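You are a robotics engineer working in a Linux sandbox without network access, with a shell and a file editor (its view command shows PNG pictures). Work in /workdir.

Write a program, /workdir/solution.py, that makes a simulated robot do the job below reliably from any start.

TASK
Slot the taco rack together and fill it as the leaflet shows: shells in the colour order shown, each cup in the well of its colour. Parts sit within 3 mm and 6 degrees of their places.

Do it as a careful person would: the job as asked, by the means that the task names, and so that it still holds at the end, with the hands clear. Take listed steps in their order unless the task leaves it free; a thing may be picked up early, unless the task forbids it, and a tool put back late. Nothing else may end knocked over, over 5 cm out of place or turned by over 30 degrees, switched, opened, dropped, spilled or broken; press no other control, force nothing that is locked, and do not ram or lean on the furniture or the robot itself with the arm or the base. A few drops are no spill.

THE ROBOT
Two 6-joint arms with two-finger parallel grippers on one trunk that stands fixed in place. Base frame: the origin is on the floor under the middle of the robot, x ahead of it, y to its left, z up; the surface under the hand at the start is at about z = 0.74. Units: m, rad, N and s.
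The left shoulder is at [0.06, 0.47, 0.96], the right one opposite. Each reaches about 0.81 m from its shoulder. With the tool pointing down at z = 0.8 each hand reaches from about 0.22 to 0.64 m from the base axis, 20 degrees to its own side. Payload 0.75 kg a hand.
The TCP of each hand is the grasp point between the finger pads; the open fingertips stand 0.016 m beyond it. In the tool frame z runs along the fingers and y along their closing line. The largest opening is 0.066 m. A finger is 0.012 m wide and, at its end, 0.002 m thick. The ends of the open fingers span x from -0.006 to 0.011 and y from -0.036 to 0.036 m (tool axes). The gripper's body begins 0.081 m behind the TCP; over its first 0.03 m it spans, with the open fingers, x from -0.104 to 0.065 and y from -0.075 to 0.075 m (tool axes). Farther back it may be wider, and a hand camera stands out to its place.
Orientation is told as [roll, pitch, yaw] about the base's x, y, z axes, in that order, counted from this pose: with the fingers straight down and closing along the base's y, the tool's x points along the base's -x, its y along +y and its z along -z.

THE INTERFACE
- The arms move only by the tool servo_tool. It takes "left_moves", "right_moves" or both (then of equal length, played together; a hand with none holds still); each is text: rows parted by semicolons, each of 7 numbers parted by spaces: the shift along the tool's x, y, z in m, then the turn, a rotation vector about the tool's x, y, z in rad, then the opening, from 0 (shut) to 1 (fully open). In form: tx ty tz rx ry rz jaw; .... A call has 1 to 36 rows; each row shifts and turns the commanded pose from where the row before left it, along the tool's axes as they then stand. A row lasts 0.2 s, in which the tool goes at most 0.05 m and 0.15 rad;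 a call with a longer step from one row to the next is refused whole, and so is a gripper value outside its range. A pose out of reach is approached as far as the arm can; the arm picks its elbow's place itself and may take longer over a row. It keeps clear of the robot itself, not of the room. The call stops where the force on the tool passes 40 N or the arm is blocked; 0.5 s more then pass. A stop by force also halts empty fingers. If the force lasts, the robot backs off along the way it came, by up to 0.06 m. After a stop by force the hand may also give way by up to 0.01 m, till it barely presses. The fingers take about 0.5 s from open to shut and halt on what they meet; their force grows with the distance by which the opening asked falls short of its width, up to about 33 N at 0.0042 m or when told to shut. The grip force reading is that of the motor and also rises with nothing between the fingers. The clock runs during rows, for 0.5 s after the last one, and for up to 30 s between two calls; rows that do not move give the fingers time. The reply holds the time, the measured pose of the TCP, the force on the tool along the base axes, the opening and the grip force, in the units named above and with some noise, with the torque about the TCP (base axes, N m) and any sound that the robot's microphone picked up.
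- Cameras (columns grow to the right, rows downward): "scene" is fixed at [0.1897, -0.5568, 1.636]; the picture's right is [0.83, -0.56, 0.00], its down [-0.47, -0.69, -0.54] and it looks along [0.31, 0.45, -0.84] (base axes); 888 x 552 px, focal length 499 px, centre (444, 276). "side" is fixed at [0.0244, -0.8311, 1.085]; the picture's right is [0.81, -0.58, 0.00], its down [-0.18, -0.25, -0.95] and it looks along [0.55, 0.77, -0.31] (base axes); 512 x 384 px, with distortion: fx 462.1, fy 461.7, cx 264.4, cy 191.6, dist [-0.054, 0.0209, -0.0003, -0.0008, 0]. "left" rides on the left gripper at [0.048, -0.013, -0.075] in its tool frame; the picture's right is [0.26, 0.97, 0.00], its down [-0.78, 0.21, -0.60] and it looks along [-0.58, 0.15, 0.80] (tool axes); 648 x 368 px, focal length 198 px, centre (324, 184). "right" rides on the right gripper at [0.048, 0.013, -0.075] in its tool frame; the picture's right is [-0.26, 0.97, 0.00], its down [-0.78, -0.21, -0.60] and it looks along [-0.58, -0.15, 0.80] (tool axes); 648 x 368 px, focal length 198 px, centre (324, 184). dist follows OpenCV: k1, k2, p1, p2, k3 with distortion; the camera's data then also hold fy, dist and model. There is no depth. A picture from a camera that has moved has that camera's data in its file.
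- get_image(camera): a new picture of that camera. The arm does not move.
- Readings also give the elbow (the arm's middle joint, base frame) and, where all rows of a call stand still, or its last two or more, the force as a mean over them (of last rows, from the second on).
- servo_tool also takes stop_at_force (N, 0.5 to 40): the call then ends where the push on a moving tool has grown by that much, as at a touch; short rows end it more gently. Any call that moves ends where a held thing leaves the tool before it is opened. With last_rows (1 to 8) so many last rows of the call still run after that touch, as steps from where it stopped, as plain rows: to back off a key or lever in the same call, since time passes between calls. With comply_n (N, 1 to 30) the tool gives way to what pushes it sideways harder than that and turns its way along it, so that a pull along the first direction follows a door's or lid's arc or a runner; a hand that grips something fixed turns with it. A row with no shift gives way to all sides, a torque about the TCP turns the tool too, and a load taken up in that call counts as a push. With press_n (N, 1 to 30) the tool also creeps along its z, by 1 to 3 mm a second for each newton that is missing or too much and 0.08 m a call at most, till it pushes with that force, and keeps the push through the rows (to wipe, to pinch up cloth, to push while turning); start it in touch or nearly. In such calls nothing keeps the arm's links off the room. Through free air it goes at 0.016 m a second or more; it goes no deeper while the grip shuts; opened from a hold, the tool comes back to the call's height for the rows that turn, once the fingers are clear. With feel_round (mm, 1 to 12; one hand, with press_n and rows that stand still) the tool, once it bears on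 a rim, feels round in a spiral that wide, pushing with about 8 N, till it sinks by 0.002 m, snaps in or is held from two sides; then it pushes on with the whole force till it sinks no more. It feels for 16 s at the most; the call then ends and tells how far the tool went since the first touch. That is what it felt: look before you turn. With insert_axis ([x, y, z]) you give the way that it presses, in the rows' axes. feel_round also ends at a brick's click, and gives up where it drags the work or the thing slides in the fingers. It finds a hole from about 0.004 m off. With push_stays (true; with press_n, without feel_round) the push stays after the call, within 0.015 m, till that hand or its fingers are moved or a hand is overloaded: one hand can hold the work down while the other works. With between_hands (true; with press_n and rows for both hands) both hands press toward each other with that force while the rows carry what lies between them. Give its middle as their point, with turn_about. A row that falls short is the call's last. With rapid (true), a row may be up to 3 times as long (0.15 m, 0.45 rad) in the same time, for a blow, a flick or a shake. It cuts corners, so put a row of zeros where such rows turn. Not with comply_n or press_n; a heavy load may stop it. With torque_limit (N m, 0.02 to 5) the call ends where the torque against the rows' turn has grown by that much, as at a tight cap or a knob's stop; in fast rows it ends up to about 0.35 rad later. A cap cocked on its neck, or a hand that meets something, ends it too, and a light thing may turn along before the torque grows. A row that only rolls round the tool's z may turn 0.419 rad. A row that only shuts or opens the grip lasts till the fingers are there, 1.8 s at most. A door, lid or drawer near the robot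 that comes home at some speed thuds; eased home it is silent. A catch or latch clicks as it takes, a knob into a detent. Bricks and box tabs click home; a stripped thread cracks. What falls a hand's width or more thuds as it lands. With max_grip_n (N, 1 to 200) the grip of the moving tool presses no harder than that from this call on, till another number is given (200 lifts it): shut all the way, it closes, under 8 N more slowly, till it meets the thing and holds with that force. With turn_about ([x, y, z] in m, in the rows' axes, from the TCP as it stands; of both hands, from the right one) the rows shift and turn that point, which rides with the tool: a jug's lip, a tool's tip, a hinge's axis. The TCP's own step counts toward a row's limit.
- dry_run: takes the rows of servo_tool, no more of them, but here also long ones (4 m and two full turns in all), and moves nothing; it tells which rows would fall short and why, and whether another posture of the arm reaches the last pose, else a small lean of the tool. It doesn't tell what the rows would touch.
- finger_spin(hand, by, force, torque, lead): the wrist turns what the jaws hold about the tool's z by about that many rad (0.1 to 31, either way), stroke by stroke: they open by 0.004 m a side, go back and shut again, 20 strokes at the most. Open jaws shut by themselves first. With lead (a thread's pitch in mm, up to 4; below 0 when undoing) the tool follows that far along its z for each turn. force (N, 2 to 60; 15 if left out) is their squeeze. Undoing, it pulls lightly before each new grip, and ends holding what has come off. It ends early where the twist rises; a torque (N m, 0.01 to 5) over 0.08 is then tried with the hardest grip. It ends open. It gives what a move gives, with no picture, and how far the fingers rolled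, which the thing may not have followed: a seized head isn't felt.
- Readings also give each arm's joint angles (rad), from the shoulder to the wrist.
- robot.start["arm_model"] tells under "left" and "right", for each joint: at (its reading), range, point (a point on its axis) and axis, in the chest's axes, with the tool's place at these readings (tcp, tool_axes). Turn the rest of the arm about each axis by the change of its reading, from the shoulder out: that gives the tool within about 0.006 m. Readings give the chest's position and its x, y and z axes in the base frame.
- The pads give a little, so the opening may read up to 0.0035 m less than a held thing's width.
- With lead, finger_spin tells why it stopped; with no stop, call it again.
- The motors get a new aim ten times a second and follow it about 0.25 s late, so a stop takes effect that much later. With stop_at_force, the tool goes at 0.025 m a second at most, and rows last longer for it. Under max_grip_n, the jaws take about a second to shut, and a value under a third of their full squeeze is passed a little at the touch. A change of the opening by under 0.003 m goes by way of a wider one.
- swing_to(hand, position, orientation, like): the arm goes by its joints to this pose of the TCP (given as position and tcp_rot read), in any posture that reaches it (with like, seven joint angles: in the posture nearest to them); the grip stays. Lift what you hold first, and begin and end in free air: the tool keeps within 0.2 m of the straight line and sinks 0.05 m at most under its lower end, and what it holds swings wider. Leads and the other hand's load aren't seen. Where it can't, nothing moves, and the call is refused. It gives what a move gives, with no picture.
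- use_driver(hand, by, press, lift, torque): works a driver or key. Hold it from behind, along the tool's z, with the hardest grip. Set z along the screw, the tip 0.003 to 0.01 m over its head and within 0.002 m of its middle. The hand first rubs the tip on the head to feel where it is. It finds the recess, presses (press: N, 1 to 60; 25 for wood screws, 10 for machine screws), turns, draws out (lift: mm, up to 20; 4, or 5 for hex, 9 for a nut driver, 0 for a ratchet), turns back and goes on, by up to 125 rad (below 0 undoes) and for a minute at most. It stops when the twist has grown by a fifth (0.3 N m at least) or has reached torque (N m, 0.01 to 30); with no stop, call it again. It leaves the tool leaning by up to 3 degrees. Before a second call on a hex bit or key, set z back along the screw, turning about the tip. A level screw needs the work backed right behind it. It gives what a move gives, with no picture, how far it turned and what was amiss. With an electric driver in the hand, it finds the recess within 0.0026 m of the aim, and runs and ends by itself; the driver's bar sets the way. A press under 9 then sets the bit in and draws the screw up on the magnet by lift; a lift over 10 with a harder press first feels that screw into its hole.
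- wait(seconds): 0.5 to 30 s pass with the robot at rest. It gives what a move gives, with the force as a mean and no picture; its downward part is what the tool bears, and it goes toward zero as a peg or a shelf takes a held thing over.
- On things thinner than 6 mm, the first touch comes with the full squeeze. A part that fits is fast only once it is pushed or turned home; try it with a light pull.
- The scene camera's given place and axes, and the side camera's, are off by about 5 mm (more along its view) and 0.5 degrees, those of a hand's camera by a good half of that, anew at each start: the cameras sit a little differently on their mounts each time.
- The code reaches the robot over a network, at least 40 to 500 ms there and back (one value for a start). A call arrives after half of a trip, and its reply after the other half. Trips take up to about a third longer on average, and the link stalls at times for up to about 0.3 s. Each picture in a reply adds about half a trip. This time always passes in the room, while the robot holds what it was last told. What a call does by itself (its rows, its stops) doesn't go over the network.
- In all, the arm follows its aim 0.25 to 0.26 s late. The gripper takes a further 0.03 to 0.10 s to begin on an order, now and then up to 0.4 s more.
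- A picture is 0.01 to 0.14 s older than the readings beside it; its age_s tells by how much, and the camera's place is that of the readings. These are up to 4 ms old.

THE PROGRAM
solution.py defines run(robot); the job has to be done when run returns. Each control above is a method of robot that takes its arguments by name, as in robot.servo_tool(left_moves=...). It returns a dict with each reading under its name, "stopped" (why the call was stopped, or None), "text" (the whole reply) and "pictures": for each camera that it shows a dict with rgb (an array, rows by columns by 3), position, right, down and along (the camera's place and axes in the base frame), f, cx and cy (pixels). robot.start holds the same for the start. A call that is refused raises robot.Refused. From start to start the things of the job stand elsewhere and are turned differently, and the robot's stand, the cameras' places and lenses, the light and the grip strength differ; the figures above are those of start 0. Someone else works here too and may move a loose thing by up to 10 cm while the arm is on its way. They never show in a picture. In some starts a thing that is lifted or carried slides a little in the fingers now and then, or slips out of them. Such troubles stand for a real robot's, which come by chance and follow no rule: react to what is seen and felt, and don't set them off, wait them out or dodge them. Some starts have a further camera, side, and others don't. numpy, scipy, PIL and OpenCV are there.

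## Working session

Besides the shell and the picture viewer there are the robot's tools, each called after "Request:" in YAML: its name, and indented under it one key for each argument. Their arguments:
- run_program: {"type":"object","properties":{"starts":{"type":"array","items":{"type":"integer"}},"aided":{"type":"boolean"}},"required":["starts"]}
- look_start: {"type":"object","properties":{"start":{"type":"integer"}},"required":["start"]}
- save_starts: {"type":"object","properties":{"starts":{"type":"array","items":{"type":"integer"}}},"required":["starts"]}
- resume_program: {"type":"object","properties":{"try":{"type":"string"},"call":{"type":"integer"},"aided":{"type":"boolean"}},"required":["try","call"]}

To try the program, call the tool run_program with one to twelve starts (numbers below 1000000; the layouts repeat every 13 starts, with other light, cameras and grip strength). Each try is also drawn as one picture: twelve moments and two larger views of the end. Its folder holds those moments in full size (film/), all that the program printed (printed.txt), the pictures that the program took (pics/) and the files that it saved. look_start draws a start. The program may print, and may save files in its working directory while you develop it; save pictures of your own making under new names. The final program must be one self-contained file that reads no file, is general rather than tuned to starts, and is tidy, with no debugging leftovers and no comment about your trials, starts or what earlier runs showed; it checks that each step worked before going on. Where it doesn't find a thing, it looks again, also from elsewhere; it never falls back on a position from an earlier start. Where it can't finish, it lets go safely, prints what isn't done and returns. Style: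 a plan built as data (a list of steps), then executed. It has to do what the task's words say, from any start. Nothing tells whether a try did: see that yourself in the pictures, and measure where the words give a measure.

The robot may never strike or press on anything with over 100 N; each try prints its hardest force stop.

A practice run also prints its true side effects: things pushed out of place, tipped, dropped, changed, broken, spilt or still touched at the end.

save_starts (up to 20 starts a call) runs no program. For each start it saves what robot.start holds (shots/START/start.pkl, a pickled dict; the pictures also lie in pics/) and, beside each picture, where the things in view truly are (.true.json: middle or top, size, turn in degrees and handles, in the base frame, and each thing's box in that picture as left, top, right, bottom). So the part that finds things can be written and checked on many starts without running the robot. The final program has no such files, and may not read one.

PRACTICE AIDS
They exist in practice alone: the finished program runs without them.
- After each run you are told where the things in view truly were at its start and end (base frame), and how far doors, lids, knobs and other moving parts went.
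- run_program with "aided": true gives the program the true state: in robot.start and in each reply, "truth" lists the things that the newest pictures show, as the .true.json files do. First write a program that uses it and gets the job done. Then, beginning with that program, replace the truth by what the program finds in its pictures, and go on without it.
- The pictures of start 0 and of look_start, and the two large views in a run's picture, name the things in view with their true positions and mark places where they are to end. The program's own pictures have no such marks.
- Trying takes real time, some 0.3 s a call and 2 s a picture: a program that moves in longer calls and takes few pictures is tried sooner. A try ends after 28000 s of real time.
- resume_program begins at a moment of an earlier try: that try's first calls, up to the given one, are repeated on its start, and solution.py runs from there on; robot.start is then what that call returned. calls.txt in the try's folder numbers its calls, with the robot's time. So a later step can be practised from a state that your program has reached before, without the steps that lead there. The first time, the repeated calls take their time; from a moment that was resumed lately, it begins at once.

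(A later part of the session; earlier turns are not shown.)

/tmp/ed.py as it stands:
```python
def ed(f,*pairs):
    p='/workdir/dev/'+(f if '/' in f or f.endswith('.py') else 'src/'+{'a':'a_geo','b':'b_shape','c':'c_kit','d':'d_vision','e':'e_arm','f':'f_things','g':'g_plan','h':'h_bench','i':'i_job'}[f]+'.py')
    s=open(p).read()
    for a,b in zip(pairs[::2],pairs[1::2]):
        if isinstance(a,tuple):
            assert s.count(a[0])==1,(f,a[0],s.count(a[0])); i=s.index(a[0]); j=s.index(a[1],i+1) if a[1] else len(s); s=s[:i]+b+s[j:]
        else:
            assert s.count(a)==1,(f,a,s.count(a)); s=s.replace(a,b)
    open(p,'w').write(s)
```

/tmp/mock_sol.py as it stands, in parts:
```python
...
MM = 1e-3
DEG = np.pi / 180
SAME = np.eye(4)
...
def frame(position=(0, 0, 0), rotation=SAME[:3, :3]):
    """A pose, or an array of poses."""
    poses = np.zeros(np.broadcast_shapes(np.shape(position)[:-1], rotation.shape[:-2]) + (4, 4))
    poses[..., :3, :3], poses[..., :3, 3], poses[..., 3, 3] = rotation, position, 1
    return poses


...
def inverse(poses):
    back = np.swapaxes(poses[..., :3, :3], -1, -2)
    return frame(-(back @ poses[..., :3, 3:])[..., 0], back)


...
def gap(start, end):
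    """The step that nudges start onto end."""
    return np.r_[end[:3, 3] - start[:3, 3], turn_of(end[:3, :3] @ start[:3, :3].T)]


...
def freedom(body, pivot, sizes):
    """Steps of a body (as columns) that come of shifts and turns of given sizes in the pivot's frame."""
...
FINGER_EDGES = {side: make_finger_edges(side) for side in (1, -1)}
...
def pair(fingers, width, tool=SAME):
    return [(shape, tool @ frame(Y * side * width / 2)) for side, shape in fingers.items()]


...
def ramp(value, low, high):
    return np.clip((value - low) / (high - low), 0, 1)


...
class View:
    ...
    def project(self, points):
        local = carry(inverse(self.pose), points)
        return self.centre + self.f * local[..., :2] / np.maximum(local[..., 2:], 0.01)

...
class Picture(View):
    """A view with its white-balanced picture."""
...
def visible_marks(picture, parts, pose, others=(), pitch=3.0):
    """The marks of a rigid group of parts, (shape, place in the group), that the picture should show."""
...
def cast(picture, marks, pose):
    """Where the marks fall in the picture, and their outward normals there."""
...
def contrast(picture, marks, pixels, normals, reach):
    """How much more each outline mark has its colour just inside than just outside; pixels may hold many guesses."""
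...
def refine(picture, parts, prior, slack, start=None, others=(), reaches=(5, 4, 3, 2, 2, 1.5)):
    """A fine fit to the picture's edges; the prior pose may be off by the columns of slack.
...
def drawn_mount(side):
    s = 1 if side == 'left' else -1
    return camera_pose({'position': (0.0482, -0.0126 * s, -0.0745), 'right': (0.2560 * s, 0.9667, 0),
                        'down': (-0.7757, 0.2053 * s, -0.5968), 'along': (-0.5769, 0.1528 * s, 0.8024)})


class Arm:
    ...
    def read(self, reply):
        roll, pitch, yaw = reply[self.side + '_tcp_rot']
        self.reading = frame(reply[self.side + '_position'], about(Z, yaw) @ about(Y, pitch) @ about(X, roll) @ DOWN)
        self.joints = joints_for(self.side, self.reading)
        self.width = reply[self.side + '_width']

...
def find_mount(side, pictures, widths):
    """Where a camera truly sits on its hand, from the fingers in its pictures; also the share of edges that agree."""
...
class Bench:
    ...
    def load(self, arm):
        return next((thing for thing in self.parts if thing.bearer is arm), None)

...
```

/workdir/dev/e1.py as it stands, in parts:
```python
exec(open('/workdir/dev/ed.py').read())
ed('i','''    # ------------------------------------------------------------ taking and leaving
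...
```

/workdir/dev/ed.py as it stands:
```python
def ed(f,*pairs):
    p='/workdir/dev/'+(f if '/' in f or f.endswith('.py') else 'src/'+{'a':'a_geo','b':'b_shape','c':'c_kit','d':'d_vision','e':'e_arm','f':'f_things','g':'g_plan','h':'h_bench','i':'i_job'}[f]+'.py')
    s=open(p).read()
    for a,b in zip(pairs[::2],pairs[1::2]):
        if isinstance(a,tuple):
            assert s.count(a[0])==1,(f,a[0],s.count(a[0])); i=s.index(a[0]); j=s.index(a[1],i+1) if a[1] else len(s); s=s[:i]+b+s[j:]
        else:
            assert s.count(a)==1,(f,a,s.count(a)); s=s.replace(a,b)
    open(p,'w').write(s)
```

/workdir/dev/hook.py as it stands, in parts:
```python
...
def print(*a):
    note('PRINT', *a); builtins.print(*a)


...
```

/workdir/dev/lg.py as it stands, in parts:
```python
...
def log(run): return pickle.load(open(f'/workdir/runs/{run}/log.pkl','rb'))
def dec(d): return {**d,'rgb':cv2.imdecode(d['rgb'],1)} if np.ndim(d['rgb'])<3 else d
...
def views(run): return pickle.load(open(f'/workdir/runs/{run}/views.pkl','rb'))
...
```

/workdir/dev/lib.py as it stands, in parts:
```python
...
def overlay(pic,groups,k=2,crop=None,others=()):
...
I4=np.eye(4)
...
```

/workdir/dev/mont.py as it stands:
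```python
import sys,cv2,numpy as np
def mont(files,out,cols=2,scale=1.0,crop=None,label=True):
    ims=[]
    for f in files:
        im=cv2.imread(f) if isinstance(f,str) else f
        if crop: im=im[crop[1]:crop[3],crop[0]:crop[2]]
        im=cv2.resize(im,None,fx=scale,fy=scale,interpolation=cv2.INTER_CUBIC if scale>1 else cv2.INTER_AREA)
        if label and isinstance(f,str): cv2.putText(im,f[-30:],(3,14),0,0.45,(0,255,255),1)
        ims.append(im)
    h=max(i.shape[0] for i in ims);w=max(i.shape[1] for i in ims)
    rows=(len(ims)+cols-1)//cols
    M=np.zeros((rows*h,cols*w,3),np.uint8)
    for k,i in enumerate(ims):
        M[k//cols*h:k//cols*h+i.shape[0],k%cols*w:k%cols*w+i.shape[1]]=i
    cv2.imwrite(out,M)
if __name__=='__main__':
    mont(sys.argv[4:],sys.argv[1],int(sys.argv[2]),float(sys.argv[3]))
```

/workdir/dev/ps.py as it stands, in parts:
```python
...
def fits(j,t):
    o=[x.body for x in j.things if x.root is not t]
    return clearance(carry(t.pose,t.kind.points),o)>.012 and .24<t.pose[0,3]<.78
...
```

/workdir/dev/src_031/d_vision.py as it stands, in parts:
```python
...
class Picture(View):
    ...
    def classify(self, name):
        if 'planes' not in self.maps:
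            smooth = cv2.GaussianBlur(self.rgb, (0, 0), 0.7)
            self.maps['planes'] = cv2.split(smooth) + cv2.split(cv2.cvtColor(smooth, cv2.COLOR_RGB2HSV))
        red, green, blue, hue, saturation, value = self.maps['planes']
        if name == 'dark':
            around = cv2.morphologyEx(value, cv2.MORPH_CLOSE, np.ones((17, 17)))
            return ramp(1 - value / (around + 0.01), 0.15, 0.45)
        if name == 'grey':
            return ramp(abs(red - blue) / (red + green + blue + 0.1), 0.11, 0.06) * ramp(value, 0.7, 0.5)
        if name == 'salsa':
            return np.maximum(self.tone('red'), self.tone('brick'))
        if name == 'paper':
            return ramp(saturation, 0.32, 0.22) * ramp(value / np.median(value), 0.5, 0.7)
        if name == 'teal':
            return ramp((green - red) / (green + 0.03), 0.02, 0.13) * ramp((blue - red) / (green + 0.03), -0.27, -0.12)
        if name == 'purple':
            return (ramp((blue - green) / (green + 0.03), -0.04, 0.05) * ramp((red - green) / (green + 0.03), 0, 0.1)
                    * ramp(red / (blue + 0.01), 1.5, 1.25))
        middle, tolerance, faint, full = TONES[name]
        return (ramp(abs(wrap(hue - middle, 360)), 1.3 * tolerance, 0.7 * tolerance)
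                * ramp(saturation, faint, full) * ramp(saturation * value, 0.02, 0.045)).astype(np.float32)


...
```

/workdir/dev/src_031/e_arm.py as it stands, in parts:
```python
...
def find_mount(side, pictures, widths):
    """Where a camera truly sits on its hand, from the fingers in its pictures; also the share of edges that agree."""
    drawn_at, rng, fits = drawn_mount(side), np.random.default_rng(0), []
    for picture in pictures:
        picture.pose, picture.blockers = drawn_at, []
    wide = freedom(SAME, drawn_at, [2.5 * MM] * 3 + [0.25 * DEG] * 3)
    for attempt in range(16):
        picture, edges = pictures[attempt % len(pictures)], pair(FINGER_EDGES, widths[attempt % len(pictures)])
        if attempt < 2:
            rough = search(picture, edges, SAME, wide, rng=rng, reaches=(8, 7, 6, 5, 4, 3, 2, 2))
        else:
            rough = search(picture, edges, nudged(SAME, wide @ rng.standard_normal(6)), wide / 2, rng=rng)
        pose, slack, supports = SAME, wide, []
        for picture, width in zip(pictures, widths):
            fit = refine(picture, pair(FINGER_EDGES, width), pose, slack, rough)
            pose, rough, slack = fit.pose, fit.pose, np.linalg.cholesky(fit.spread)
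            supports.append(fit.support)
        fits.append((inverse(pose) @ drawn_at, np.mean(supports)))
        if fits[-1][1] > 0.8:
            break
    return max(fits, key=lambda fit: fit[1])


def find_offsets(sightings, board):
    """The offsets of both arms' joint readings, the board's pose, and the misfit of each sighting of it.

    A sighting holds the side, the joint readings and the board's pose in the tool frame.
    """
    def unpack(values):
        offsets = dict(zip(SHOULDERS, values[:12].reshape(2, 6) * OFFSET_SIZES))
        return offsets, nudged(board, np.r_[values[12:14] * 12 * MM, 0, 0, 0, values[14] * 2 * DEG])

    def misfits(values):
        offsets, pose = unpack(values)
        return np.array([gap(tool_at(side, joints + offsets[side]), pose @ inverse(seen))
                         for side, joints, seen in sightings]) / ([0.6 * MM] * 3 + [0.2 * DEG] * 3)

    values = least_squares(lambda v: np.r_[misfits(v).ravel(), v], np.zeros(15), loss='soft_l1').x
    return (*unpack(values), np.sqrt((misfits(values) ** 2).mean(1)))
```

```bash
cd /workdir; for d in runs/032_* runs/031_start145 runs/031_start154 runs/025_*; do echo "$d: $(grep ' mount ' $d/notes.txt | cut -d']' -f2- | tr '\n' ' ' | tr -s ' ') || $(grep offsets $d/notes.txt | tail -1 | sed 's/.*\[/[/')"; done; sed -n 12,28p runs/032_start146/notes.txt | cut -c1-200; cat dev/lib.py
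```

```text
runs/032_start143:  mount left 0.61 [-6.4 0.3 4.8][ 0.2 -0.1 -0.2] mount right 0.76 [-0.2 0.1 2.6][-0.1 0.4 0.2]  || [0.4 0.4 0.4 1.3 0.6 0.7 0.8 0.5 1.  0.6]
runs/032_start144:  mount left 0.41 [-7.6 1.4 -0.7][ 0.1 -0. 0. ] mount right 0.69 [-0.4 -1.4 2.1][-0.3 -0. 0.2] mount left 0.41 [-7.7 1.3 -0.8][ 0.2 -0. -0. ] mount right 0.70 [-0.4 -1.4 2. ][-0.3 -0. 0.2]  || [1.8 1.1 2.5 4.9 3.1 1.  1.2 1.4 0.8 0.4]
runs/032_start146:  mount left 0.41 [-3. 0.9 -2. ][ 0.1 -0. 0. ] mount right 0.76 [-3.7 1.6 3.9][-0.2 0.3 0.3]  || [2.5 2.7 1.4 3.5 2.9 1.  0.8 0.6 0.5 0.7]
runs/032_start147:  mount left 0.69 [-2.7 -1.7 3.2][ 0.3 -0.2 -0.2] mount right 0.79 [-0.2 3.2 0.8][ 0. 0. -0.1]  || [0.5 0.5 0.4 0.7 0.5 0.5 0.4 0.5 0.6 0.2]
runs/032_start148:  mount left 0.62 [0.2 0.4 3. ][ 0. 0.1 -0.3] mount right 0.78 [ 2.8 2.8 -0.6][-0. 0.1 0.1]  || [0.3 0.4 1.  0.7 0.8 0.5 0.9 0.5 0.5 0.6]
runs/032_start149:  mount left 0.63 [ 1.4 1.4 -3.5][-0. -0. 0.2] mount right 0.70 [-1.9 -1.5 1.9][0.3 0.1 0. ]  || [0.7 0.9 0.4 0.7 0.8 0.7 0.8 0.8 0.8 0.5]
runs/032_start150:  mount left 0.69 [-0.8 1.1 -2.2][ 0.2 0.2 -0.2] mount right 0.67 [-5.2 -1.4 0.6][ 0.3 0.4 -0.1]  || [1.3 0.5 0.5 0.7 1.3 1.2 1.3 0.8 0.7 1.1]
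runs/032_start151:  mount left 0.62 [-0.7 -0.4 2. ][-0.1 -0.1 0. ] mount right 0.38 [-0. -1.7 0.6][ 0.2 0.1 -0.1]  || [1.  0.7 0.6 0.6 0.8 1.3 2.4 1.6 1.6 2.6]
runs/032_start152:  mount left 0.79 [ 0.5 1.4 -0.3][ 0.1 0. -0. ] mount right 0.81 [-0.8 -1.3 1. ][-0. 0.1 0.2]  || [3.7 0.6 0.7 1.  1.3 0.5 1.1 0.7 0.4 0.6]
runs/032_start153:  mount left 0.67 [ 3.2 -1.9 -1.6][ 0.1 0. -0.1] mount right 0.82 [-0.5 -1.6 2.2][ 0.1 -0. -0.1]  || [0.3 0.4 0.3 0.5 0.6 1.2 4.5 0.4 0.4 1.1]
runs/032_start155:  mount left 0.57 [-2.4 1.2 6.8][-0.2 0. -0.2] mount right 0.77 [ 0.3 0. -2.1][ 0.1 0. -0. ]  || [1.4 0.9 0.9 0.6 0.6 0.9 0.5 0.4 1.3 2.1]
runs/032_start156:  mount left 0.76 [ 0.3 -0.1 -3.8][-0.2 0.3 -0.1] mount right 0.72 [-3.5 -1.6 6.4][-0.1 -0. 0.3]  || [1.1 1.5 1.  1.  0.6 0.6 0.5 0.7 0.7 1.5]
runs/031_start145:  mount left 0.67 [1.9 1.2 0.2][-0. -0.1 -0.2] mount right 0.75 [-3.8 1.4 1.1][-0. 0.2 0.1]  || [0.9 0.6 1.3 1.2 0.9 0.4 1.1 0.8 0.5 0.8]
runs/031_start154:  mount left 0.71 [ 1.5 0.5 -2.4][-0.1 0. -0.2] mount right 0.74 [-1.4 -1.2 -2.2][ 0.1 0.2 -0.1]  || [0.4 0.6 0.7 0.9 0.7 0.5 0.6 0.8 0.5 1.1]
runs/025_start130:  mount left 0.72 [-3.1 0.5 0. ][ 0.1 -0. 0. ] mount right 0.78 [ 3.8 -0.4 -1. ][ 0.1 0.3 -0.1]  || [1.7 2.  0.5 0.6 1.1 0.8 0.4 1.4 1.2 1.3]
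runs/025_start131:  mount left 0.59 [1.7 1.5 0.6][0.1 0. 0. ] mount right 0.50 [1.2 1.4 2.9][ 0. -0. -0.2]  || [0.6 0.8 0.5 0.6 0.6 1.1 1.2 4.3 0.7 3.6]
runs/025_start132:  mount left 0.65 [-4. -2.3 0.2][ 0.1 -0.1 -0.1] mount right 0.76 [-0.7 3.2 -0.9][0.2 0.2 0. ]  || [1.7 0.7 1.3 1.2 1.1 0.5 1.  0.5 0.5 0.5]
runs/025_start133:  mount left 0.30 [-0.1 1.7 2.3][-0.1 0. 0. ] mount right 0.66 [-5.4 -0.1 4.3][0.2 0.1 0.1]  || [1.7 1.3 0.9 2.1 1.5 1.  1.5 1.  1.  1. ]
runs/025_start134:  mount left 0.83 [-1.7 -0.8 -1.2][0.1 0.2 0. ] mount right 0.83 [-3. 2.1 1.1][0.2 0.1 0. ]  || [0.4 1.  0.2 0.3 0.6 0.5 0.5 0.2 0.4 0.4]
runs/025_start135:  mount left 0.78 [-1.9 -1.3 -0.6][ 0.3 0.4 -0.2] mount right 0.72 [-4.4 -1.3 3.1][-0. 0. 0.]  || [0.4 2.1 0.9 0.3 1.1 0.3 1.1 1.  0.6 1.3]
runs/025_start136:  mount left 0.68 [-3.1 -2.4 -2.3][ 0. 0.1 -0.1] mount right 0.51 [-2.9 3.9 -1.3][-0.1 0.1 0.2]  || [1.3 0.6 0.6 0.8 0.4 1.4 1.2 1.8 0.9 0.7]
runs/025_start137:  mount left 0.66 [ 3.4 0.1 -3.4][-0. 0.1 0.1] mount right 0.79 [-0.9 2. 1.3][ 0. -0.1 -0.1]  || [0.7 0.8 0.5 0.4 0.7 0.7 0.8 6.7 0.4 0.8]
runs/025_start138:  mount left 0.79 [0.5 1.8 0.4][-0.2 0.1 -0. ] mount right 0.43 [-4.2 -2. 3.8][ 0.1 -0.1 -0.4]  || [0.6 0.5 0.4 0.9 0.6 2.2 4.7 1.3 1.3 4.9]
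runs/025_start139:  mount left 0.70 [-0.1 -1.8 -2.2][-0.1 0.1 0.2] mount right 0.75 [-4.3 -0.7 0.2][-0.1 0.1 0.2]  || [4.6 2.5 1.2 1.  1.2 0.8 1.4 1.6 0.7 1.1]
runs/025_start140:  mount left 0.68 [ 1.8 -0.2 3.7][-0.1 0.2 0.1] mount right 0.71 [-0.7 -0.7 -1.7][ 0. 0.2 -0.1]  || [1.  0.4 0.6 0.8 0.5 0.5 0.3 0.9 1.2 0.8]
runs/025_start141:  mount left 0.67 [-1.4 2.7 -0.5][-0.2 0.2 -0. ] mount right 0.82 [ 0.5 -0.2 2.9][ 0.1 -0.1 -0.2]  || [0.5 1.  1.8 1.3 3.8 0.8 0.9 0.6 0.4 0.6]
[8 29s] mount left 0.41 [-3.   0.9 -2. ][ 0.1 -0.   0. ]
[10 37s]   fit l board merit 0.89 sup 1.00 253 [  7.    2.8 -10.1][-1.   3.6  0.4] T[  2  -5 -10] y0 t0
[12 40s]   fit l board merit 0.88 sup 0.98 344 [ 6.7  6.3 -5. ][ 0.6 -0.4  0.9] T[-3  7 -5] y0 t0
[14 44s]   fit l board merit 0.87 sup 0.97 271 [ 0.5 -0.3  0.6][-0.1  0.1  0. ] T[2 4 1] y-0 t0
[16 49s]   fit l board merit 0.89 sup 0.99 263 [-9.9 -4.   0.5][-0.2  0.3 -0.3] T[ 4 -3  0] y-0 t0
[18 54s]   fit l board merit 0.80 sup 0.88 232 [-4.  -1.5 -1.2][0.1 0.4 0.2] T[ 0  2 -1] y0 t0
[18 54s] offsets [ -3.8  16.7  -8.8  59.3  30.6 -27.7] [-0. -0.  0.  0.  0.  0.] [1.7 2.6 2.2 4.2 1.3]
[24 68s] mount right 0.76 [-3.7  1.6  3.9][-0.2  0.3  0.3]
[26 75s]   fit r board merit 0.79 sup 0.96 243 [ 4.3 20.8 22.1][-0.8 -3.9  1.8] T[-22   9  22] y2 t0
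[29 88s]   fit r board merit 0.81 sup 0.95 314 [  4.3 -15.3 -13.4][-2.  -0.2 -2. ] T[  8  16 -14] y-2 t0
[31 94s]   fit r board merit 0.86 sup 0.97 358 [-1.4 -1.7 -2.5][-0.5  0.  -0.1] T[-1  4 -2] y-0 t0
[33 100s]   fit r board merit 0.91 sup 0.99 165 [ 0.1 -1.3 -0.2][-0.1  0.1 -0.2] T[-2  5  0] y-0 t0
[36 109s]   fit r board merit 0.85 sup 1.00 305 [-0.2  0.3 -1.4][-0.   0.3  0.1] T[-4  5 -1] y-0 t0
[36 109s] offsets [  1.1   8.    6.1  57.3  26.  -20.3] [-26.2  -3.    3.3  83.4 -30.7 -39.6] [2.5 2.7 1.4 3.5 2.9 1.  0.8 0.6 0.5 0.7]
[38 115s] STEP slide the board to where the rack can be built
[39 115s]   cand holder 0.64 [53 24] T[6 0 0] y0 t0 | 0.33 [55 21] T[  6 -34   0] y0 t0 | 0.30 [49 22] T[-45   0   0] y-0 t0
[39 115s]   cand turntable 0.68 [ 53 -61] T[7 4 0] y-90 t0 | 0.43 [ 48 -68] T[-40 -66   0] y-90 t0 | 0.25 [59  4] T[ 66 659   0] y90 t0
import glob,pickle,sys,time,json
sys.path.insert(0,'/workdir/dev')
for _f in sorted(glob.glob('/workdir/dev/src/*.py')): exec(compile(open(_f).read(),_f,'exec'))
from mont import mont
np.set_printoptions(linewidth=220,suppress=True,precision=2)
from scipy.spatial.transform import Rotation as Rot
def rpy(a): return Rot.from_euler('xyz',a).as_matrix()@np.diag([-1.,1,-1])
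def overlay(pic,groups,k=2,crop=None,others=()):
    im=(np.clip(pic.rgb[...,::-1],0,1)**0.8*255).astype(np.uint8)
    im=cv2.resize(im,None,fx=k,fy=k,interpolation=cv2.INTER_CUBIC)
    for parts,pose,col in groups:
        m=visible_marks(pic,parts,pose,others)
        if len(m.point)==0: continue
        px,n=cast(pic,m,pose)
        for p,o in zip(px,m.outline): cv2.circle(im,(int((p[0]*k-.5)*16),int((p[1]*k-.5)*16)),12 if o else 8,col if o else (255,255,0),-1,cv2.LINE_AA,4)
    if crop is not None: im=im[int(crop[1]*k):int(crop[3]*k),int(crop[0]*k):int(crop[2]*k)]
    return im
def mount_of(start,h):
    m=start['arm_model'][h]; u,_,v=np.linalg.svd(np.array(m['tool_axes']).T)
    return inverse(frame(start[h+'_position'],u@v))@camera_pose(start['pictures'][h])
def fingers(tool,w): return [(FINGERS[s],tool@frame((0,s*w/2,0))) for s in(1,-1)]
def tpose(t):
    n=t['name']; y=t['yaw']*DEG+(np.pi/2 if n in('cross foot','taco shell','slotted holder') else 0)
    return flat(t['centre'][0],t['centre'][1],t['foot_top_z'][0],y)
I4=np.eye(4)
def vpic(v): return Picture(v['data'],v['cam'],v['gain'],pair(FINGERS,v['width'],v['tool']))
from scipy.spatial import cKDTree
def shapefit(make,x0,views,psig,iters=(4,3,2,2,1.5,1.5),sig=2.0):
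    """views: list of [pic,prior,slack,others,pose]"""
    x=np.array(x0,float); n=len(x)
    for reach in iters:
        sh=make(x); pert=[make(x+0.1*e) for e in np.eye(n)]; H=np.eye(n)/sig**2; g=(np.array(x0)-x)/sig**2; sup=[]
        for v in views:
            pic,prior,sl,others,pose=v
            f=refine(pic,[(sh,I4)],prior,sl,pose,others,(reach,reach)); v[4]=pose=f.pose; sup.append(f.support)
            m=visible_marks(pic,[(sh,I4)],pose,others,1.5)
            if len(m.point)<8: continue
            A,o,w=edge_terms(pic,m,pose,reach); w=w/(1+(o/max(.6,reach/2.5))**2)**2
            J=[]
            for p in pert:
                k=cKDTree(np.c_[p.point,p.out*.002]).query(np.c_[m.point,m.out*.002])[1]; d=p.point[k]-m.point; t=unit(p.along[k]); d-=t*(d*t).sum(1,keepdims=True)
                J.append(((d@pose[:3,:3].T)*A[:,:3]).sum(1)/0.1)
            J=np.array(J).T; B=A@sl; K=np.linalg.inv((B.T*w)@B+np.eye(sl.shape[1])); C=(J.T*w)@B
            u=np.linalg.lstsq(sl,gap(pose,prior),rcond=None)[0]
            H+=(J.T*w)@J-C@K@C.T; g+=J.T@(w*o)-C@K@(B.T@(w*o)+u)
        x=x+np.linalg.solve(H,g); print(reach,x.round(2),'sup %.2f'%np.mean(sup))
    print('sd',np.sqrt(np.diag(np.linalg.inv(H))))
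    return x
def scat(series,title='',size=(420,300),xr=None,yr=None):
    """series: list of (x,y,bgr,radius)"""
    im=np.full((size[1],size[0],3),255,np.uint8)
    xs=np.concatenate([np.ravel(s[0]) for s in series]); ys=np.concatenate([np.ravel(s[1]) for s in series])
    xr=xr or (xs.min(),xs.max()+1e-9); yr=yr or (ys.min(),ys.max()+1e-9)
    P=lambda x,y:(int(40+(x-xr[0])/(xr[1]-xr[0])*(size[0]-50)),int(size[1]-20-(y-yr[0])/(yr[1]-yr[0])*(size[1]-40)))
    for y in np.linspace(*yr,7): cv2.line(im,P(xr[0],y),P(xr[1],y),(215,215,215)); cv2.putText(im,'%.3g'%y,(0,P(0,y)[1]),0,.35,(0,0,0))
    for x in np.linspace(*xr,5): cv2.putText(im,'%.3g'%x,(P(x,0)[0]-12,size[1]-4),0,.35,(0,0,0))
    for x,y,c,r in series:
        for a,b in zip(np.ravel(x),np.ravel(y)): cv2.circle(im,P(a,b),abs(r),c,-1 if r>0 else 1,cv2.LINE_AA)
    cv2.putText(im,title,(45,12),0,.45,(0,0,0)); return im
def truth_of(n):
    out={}
    for f in sorted(glob.glob(f'/workdir/shots/{n}/pics/*.true.json')):
        d=json.load(open(f)); d=[v for v in d.values() if isinstance(v,list)][0]
        for t in d: out[(t['name'],tuple(t['centre']))]=t
    return list(out.values())
def scene_of(n,cam='scene'):
    d=pickle.load(open(f'/workdir/shots/{n}/start.pkl','rb'))['pictures'][cam]
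    return Picture(d,camera_pose(d),Picture(d,camera_pose(d)).table_gain())
def ortho(pic,img,z=.77,k=600):
    xs,ys=np.meshgrid(np.arange(.9,.1,-1/k),np.arange(.6,-.8,-1/k),indexing='ij')
    px=pic.project(np.dstack([xs,ys,xs*0+z]))
    return cv2.remap(img,(px-.5).astype(np.float32),None,cv2.INTER_LINEAR)
```

```bash
cd /workdir/dev; export OMP_NUM_THREADS=1 OPENBLAS_NUM_THREADS=1; cat > mc.py <<'EOF'
exec(open('/workdir/dev/lg.py').read())
import re,os
def cases():
    p='/workdir/dev/mounts.pkl'
    C=pickle.load(open(p,'rb')) if os.path.exists(p) else {}
    n0=len(C)
    for f in sorted(glob.glob('/workdir/runs/*/notes.txt')):
        run=f.split('/')[-2]
        if any(k[0]==run for k in C) or int(run[:3])<24: continue
        ms=re.findall(r'\[(\d+) \d+s\] mount (\w+) ([\d.]+)',open(f).read())
        if not ms: continue
        L=log(run); V=views(run)
        for c,side,sup in ms:
            c=int(c)
            if (run,side) in C: continue
            pics=[(L[k][2]['pictures'][side],L[k][2][side+'_width']) for k in (c-2,c)]
            vs=[v for v in V if v['camera']==side and v['call']>c][:5]
            C[run,side]=dict(pics=pics,sup=float(sup),gain=vs[0]['gain'],boards=[(L[v['call']][2],v) for v in vs])
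    if len(C)>n0: pickle.dump(C,open(p,'wb'))
    return C
def cpics(c,side): return [Picture(dec(d),drawn_mount(side),c['gain']) for d,w in c['pics']],[w for d,w in c['pics']]
def drawm(p,w,mount,k=3,crop=(190,130,470,368)):
    p.pose=mount; return overlay(p,[(pair(FINGER_EDGES,w),I4,(0,255,0))],k,crop)
EOF
cat > /tmp/t.py <<'EOF'
exec(open('/workdir/dev/mc.py').read())
C=cases(); print(len(C)); ims=[]
for key in [('032_start144','left'),('032_start146','left'),('032_start151','right')]:
    P,W=cpics(C[key],key[1]); m,s=find_mount(key[1],P,W); print(key,s)
    ims+=[drawm(p,w,m,2,(130,110,520,368)) for p,w in zip(P,W)]
mont(ims,'/workdir/dev/v/a.png',2)
EOF
python /tmp/t.py
```

```text
Traceback (most recent call last):
  File "/tmp/t.py", line 2, in <module>
    C=cases(); print(len(C)); ims=[]
  File "<string>", line 9, in cases
ValueError: The truth value of an array with more than one element is ambiguous. Use a.any() or a.all()
```

```bash
cd /workdir/dev; export OMP_NUM_THREADS=1 OPENBLAS_NUM_THREADS=1; sed -i 's/mounts.pkl/mcases.pkl/' mc.py; python /tmp/t.py; ls
```

```text
base.py
build.sh
ck.py
e1.py
e2.py
e_common.py
eb.py
eb2.py
ed.py
fingerpics.pkl
fits.pkl
fits2.pkl
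hook.py
kin.py
layouts.pkl
lg.py
lib.py
mc.py
mock.py
mont.py
mounts.pkl
moves.pkl
ps.py
rb.py
rect.py
replay.py
res.sh
src
src_009
src_024
src_025
src_031
t1.py
t10.py
t11.py
t12.py
t13.py
t14.py
t15.py
t2.py
t3.py
t4.py
t5.py
t6.py
t7.py
t8.py
t9.py
tp.py
ts.py
v
v7.pkl
vb.pyTraceback (most recent call last):
  File "/tmp/t.py", line 2, in <module>
    C=cases(); print(len(C)); ims=[]
  File "<string>", line 16, in cases
KeyError: 'left_width'
```

```bash
cd /workdir/dev; export OMP_NUM_THREADS=1 OPENBLAS_NUM_THREADS=1; sed -i "s/L\[k\]\[2\]\[side+'_width'\]/L[k-1][2][side+'_width']/; s/boards=\[(L\[v\['call'\]\]\[2\],v) for v in vs\]/boards=[(L[v['call']][2],L[v['call']-1][2],v) for v in vs]/" mc.py; python /tmp/t.py
```

```text
60
('032_start144', 'left') 0.41086691086691085
('032_start146', 'left') 0.40862232574189095
('032_start151', 'right') 0.38192015563236
```

View /workdir/dev/v/a.png

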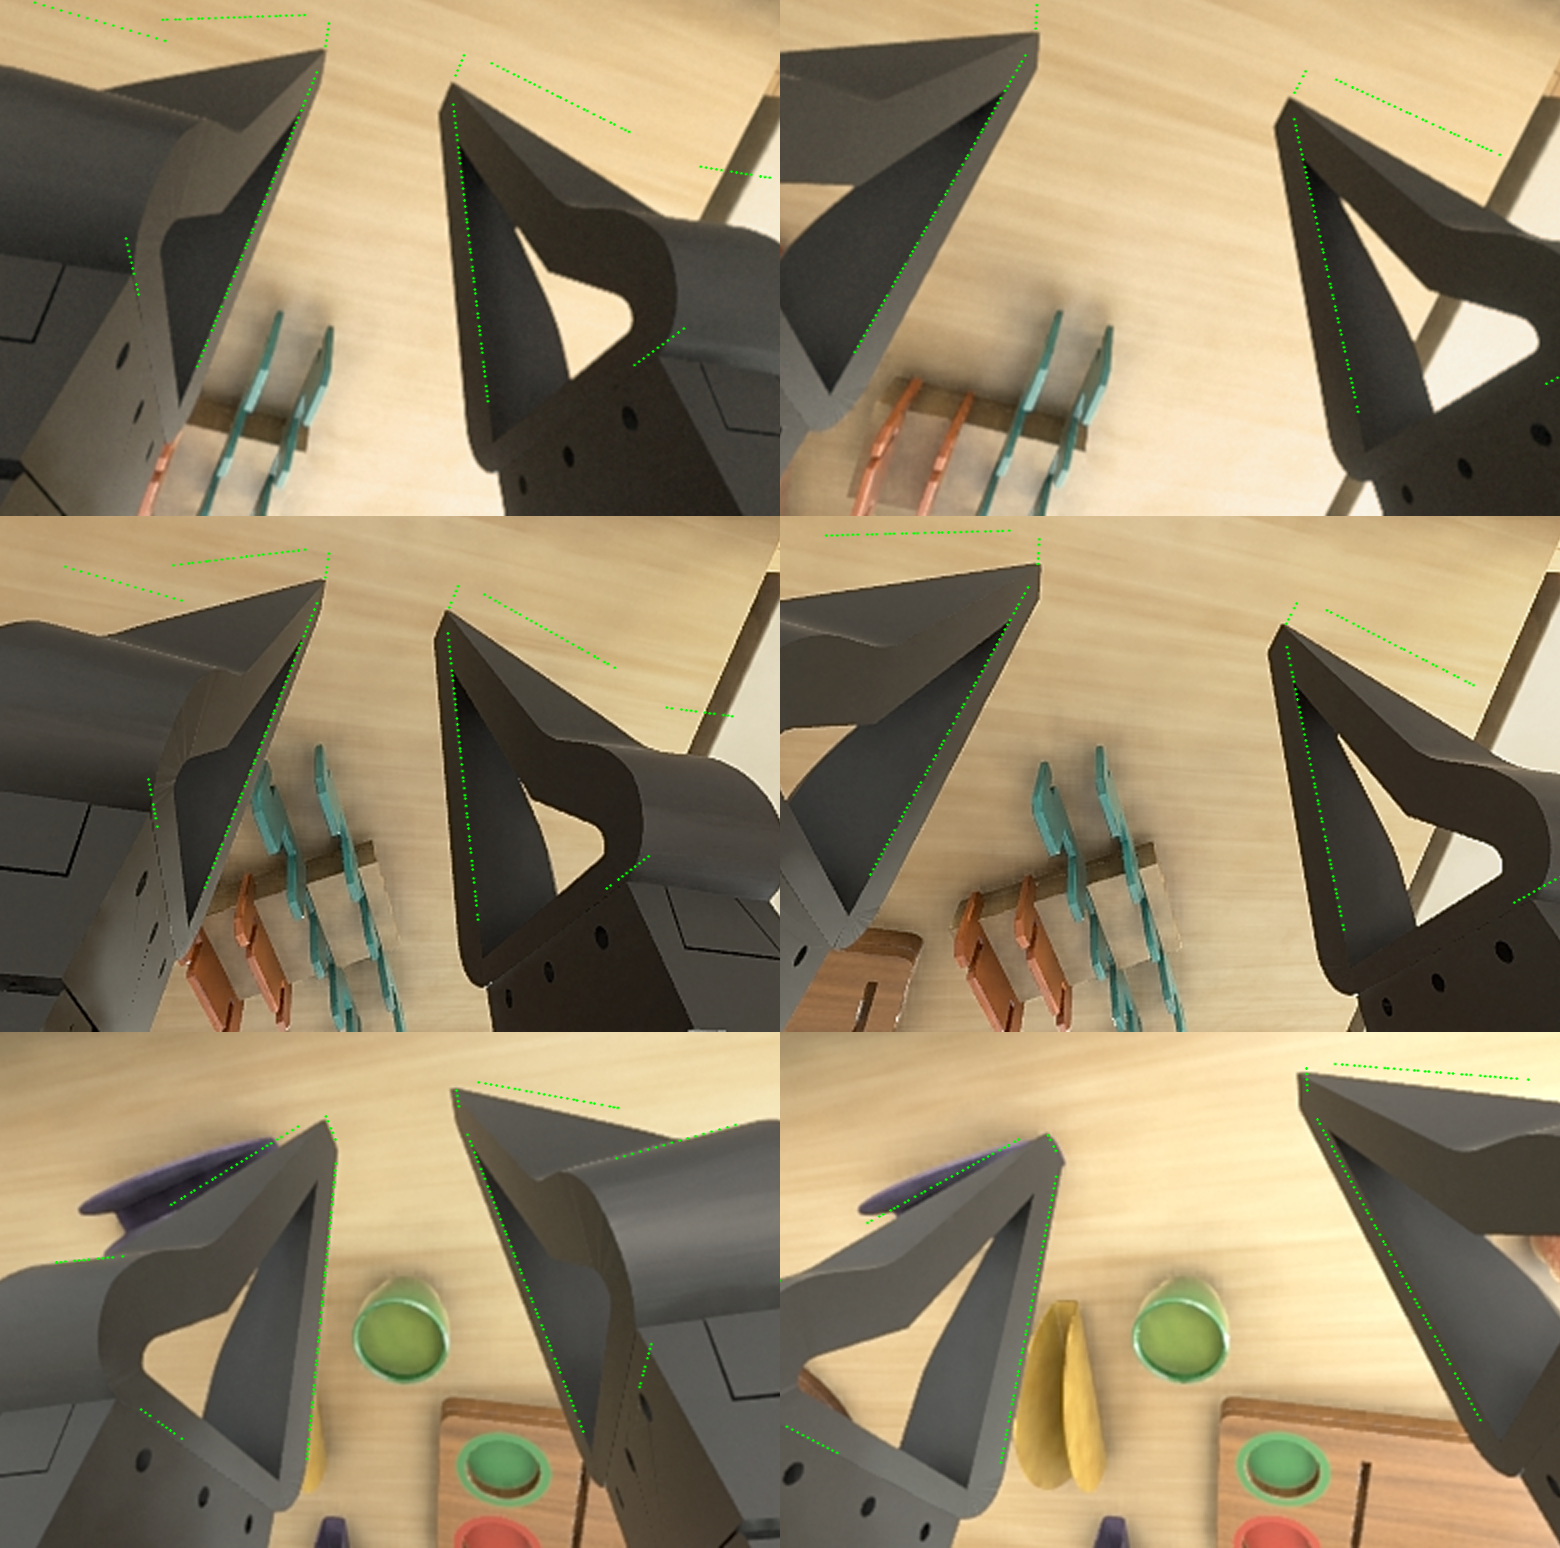

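```bash
cd /workdir/dev; export OMP_NUM_THREADS=1 OPENBLAS_NUM_THREADS=1; cat > /tmp/e.py <<'EOF'
exec(open('/workdir/dev/ed.py').read())
ed('d', '''            return ramp(abs(red - blue) / (red + green + blue + 0.1), 0.11, 0.06) * ramp(value, 0.7, 0.5)
''', '''            grey = ramp(abs(red - blue) / (red + green + blue + 0.1), 0.11, 0.06) * ramp(value, 0.7, 0.5)
            return np.maximum(grey, ramp(value / np.percentile(value, 85), 0.6, 0.45).astype(np.float32))
''')
ed('e', ('''    drawn_at, rng, fits = drawn_mount''', 'def find_offsets'), '''    drawn_at, fits = drawn_mount(side), []
    shifts = np.array(list(itertools.product(np.arange(-11, 11.1) * MM, repeat=3)))
    scores = -0.002 * (shifts ** 2).sum(1) / (3 * MM) ** 2
    for picture, width in zip(pictures, widths):
        picture.pose, picture.blockers = drawn_at, []
        marks = visible_marks(picture, pair(FINGER_EDGES, width), SAME, pitch=8.0)
        pixels, normals = picture.project(marks.point + shifts[:, None]), cast(picture, marks, SAME)[1]
        scores += contrast(picture, marks, pixels, normals, 3).mean(1) / len(pictures)
    for shift in shifts[np.argsort(-scores)[:8]]:
        pose, rough, slack, supports = SAME, frame(shift), freedom(SAME, drawn_at, [3 * MM] * 3 + [0.25 * DEG] * 3), []
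        for picture, width in zip(pictures, widths):
            fit = refine(picture, pair(FINGER_EDGES, width), pose, slack, rough)
            pose, rough, slack = fit.pose, fit.pose, np.linalg.cholesky(fit.spread)
            supports.append(fit.support)
        fits.append((inverse(pose) @ drawn_at, np.mean(supports)))
    return max(fits, key=lambda fit: fit[1])


''')
EOF
python /tmp/e.py; cat > /tmp/t.py <<'EOF'
exec(open('/workdir/dev/mc.py').read())
C=cases(); M={}
for key,c in C.items():
    t=time.time(); P,W=cpics(c,key[1]); m,s=find_mount(key[1],P,W); M[key]=m; g=gap(drawn_mount(key[1]),m)
    print(key[0][4:],key[1][0],'%.2f -> %.2f'%(c['sup'],s),(g[:3]*1e3).round(1),(g[3:]/DEG).round(1),'%.1fs'%(time.time()-t))
pickle.dump(M,open('/tmp/M.pkl','wb'))
EOF
python /tmp/t.py
```

```text
start1 l 0.69 -> 0.96 [-0.4 -1.   2.3] [-0.3  0.2 -0.1] 0.6s
start1 r 0.42 -> 0.95 [ 0.5 -1.5 -6.8] [0.2 0.4 0. ] 0.5s
start4 l 0.75 -> 0.93 [ 2.3 -1.2  2. ] [ 0.1  0.  -0.1] 0.5s
start4 r 0.54 -> 0.89 [ 3.5 -0.1 -4. ] [-0.   0.2 -0.1] 0.5s
start7 l 0.72 -> 0.97 [-1.5 -0.3  0.8] [-0.2  0.3  0.2] 0.5s
start7 r 0.77 -> 0.98 [-3.1 -0.5  3.2] [0.2 0.  0.1] 0.6s
start9 l 0.65 -> 0.97 [-2.4  2.1 -2. ] [ 0.1 -0.   0.1] 0.7s
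start9 r 0.74 -> 0.96 [-1.7  0.  -0.6] [0.  0.  0.2] 0.5s
start130 l 0.72 -> 0.96 [-3.2  0.5  0. ] [ 0.1 -0.   0. ] 0.6s
start130 r 0.78 -> 0.91 [ 3.9 -0.5 -1. ] [ 0.   0.2 -0.1] 0.5s
start131 l 0.59 -> 0.96 [1.5 1.1 0.5] [ 0.   0.1 -0.3] 0.5s
start131 r 0.50 -> 0.96 [ 2.9  3.4 -3. ] [0.1 0.1 0.2] 0.7s
start132 l 0.65 -> 0.98 [-4.1 -2.3  0.2] [ 0.1 -0.1 -0.1] 0.6s
start132 r 0.76 -> 0.94 [-0.7  3.2 -0.9] [0.2 0.2 0.1] 0.7s
start133 l 0.30 -> 0.92 [-2.8  1.2  7.8] [-0.1  0.2 -0.2] 0.6s
start133 r 0.66 -> 0.97 [-5.4 -0.3  4.3] [0.1 0.1 0.1] 0.5s
start134 l 0.83 -> 0.98 [-1.7 -0.9 -1.2] [ 0.1  0.2 -0. ] 0.5s
start134 r 0.83 -> 0.96 [-3.   2.   1.1] [0.2 0.1 0. ] 0.6s
start135 l 0.78 -> 0.97 [-1.9 -1.4 -0.6] [ 0.3  0.4 -0.2] 0.7s
start135 r 0.72 -> 0.96 [-4.4 -1.4  3.1] [-0.  0.  0.] 0.7s
start136 l 0.68 -> 0.97 [-3.1 -2.4 -2.3] [ 0.   0.1 -0.1] 0.6s
start136 r 0.51 -> 0.95 [-3.8  2.9  1.7] [0.  0.1 0. ] 0.5s
start137 l 0.66 -> 0.97 [ 3.1 -0.1 -3.1] [-0.1  0.2  0. ] 0.8s
start137 r 0.79 -> 0.98 [-0.9  2.1  1.4] [ 0.1 -0.1 -0.1] 0.5s
start138 l 0.79 -> 0.96 [0.5 1.8 0.4] [-0.2  0.2 -0.1] 0.5s
start138 r 0.43 -> 0.94 [-1.7  0.1 -4.9] [ 0.1 -0.1 -0.1] 0.5s
start139 l 0.70 -> 0.96 [-0.2 -1.8 -2.2] [-0.1  0.2  0.1] 0.5s
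start139 r 0.75 -> 0.98 [-4.2 -0.9  0.1] [-0.2  0.1  0.2] 0.5s
start140 l 0.68 -> 0.95 [ 1.6 -0.2  3.6] [-0.1  0.3  0.1] 0.6s
start140 r 0.71 -> 0.95 [-0.7 -0.9 -1.7] [-0.   0.2 -0.2] 0.5s
start141 l 0.67 -> 0.96 [-1.4  2.8 -0.5] [-0.1  0.2 -0. ] 0.5s
start141 r 0.82 -> 0.97 [ 0.6 -0.2  3. ] [ 0.2 -0.1 -0.2] 0.5s
start145 l 0.67 -> 0.97 [ 2.   1.2 -1.2] [ 0.1  0.1 -0.2] 0.5s
start145 r 0.75 -> 0.97 [-3.8  1.4  1.1] [-0.   0.2  0.1] 0.5s
start154 l 0.71 -> 0.97 [ 1.5  0.5 -2.4] [-0.2  0.  -0.2] 0.7s
start154 r 0.74 -> 0.96 [-1.4 -1.3 -2.2] [ 0.1  0.2 -0.2] 0.6s
start143 l 0.61 -> 0.97 [-6.5  0.2  4.9] [ 0.2 -0.2 -0.2] 0.6s
start143 r 0.76 -> 0.95 [-0.2 -0.2  2.6] [-0.2  0.4  0.1] 0.5s
start144 l 0.41 -> 0.96 [ 2.   0.8 -3.9] [ 0.2  0.2 -0.3] 0.5s
start144 r 0.69 -> 0.96 [-0.5 -1.3  2. ] [-0.3  0.1  0.2] 0.5s
start146 l 0.41 -> 0.98 [ 6.7  0.3 -5.2] [ 0.1  0.1 -0.2] 0.5s
start146 r 0.76 -> 0.96 [-3.7  1.5  3.9] [-0.2  0.3  0.3] 0.5s
start147 l 0.69 -> 0.97 [-2.7 -1.7  3.1] [ 0.3 -0.1 -0.2] 0.5s
start147 r 0.79 -> 0.96 [-0.2  3.3  0.8] [ 0.1  0.  -0.1] 0.5s
start148 l 0.62 -> 0.95 [0.1 0.2 3. ] [-0.   0.2 -0.4] 0.5s
start148 r 0.78 -> 0.96 [ 2.7  2.7 -0.7] [-0.1  0.2  0.1] 0.5s
start149 l 0.63 -> 0.95 [ 1.4  1.4 -3.5] [-0.1 -0.1  0.2] 0.5s
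start149 r 0.70 -> 0.98 [-1.9 -1.6  1.9] [ 0.3  0.1 -0. ] 0.5s
start150 l 0.69 -> 0.97 [-0.7  1.1 -2.1] [ 0.2 -0.  -0.3] 0.5s
start150 r 0.67 -> 0.96 [-5.  -1.6  0.6] [ 0.3  0.3 -0.2] 0.5s
start151 l 0.62 -> 0.95 [-0.9 -0.5  2. ] [-0.1  0.  -0. ] 0.5s
start151 r 0.38 -> 0.94 [ 3.2 -0.3 -3.3] [ 0.2  0.2 -0.1] 0.5s
start152 l 0.79 -> 0.98 [ 0.5  1.4 -0.3] [ 0.1 -0.  -0. ] 0.5s
start152 r 0.81 -> 0.97 [-0.7 -1.5  1. ] [-0.2  0.1  0.1] 0.5s
start153 l 0.67 -> 0.97 [ 3.2 -1.9 -1.6] [ 0.1  0.  -0.1] 0.5s
start153 r 0.82 -> 0.97 [-0.4 -1.7  2.3] [ 0.1 -0.1 -0.1] 0.5s
start155 l 0.57 -> 0.97 [-2.5  1.1  6.8] [-0.3  0.1 -0.3] 0.5s
start155 r 0.77 -> 0.93 [ 0.3  0.  -2.1] [ 0.2  0.  -0. ] 0.5s
start156 l 0.76 -> 0.98 [ 0.2 -0.2 -3.8] [-0.2  0.4 -0.1] 0.5s
start156 r 0.72 -> 0.97 [-3.5 -1.7  6.4] [-0.1 -0.   0.3] 0.5s
```

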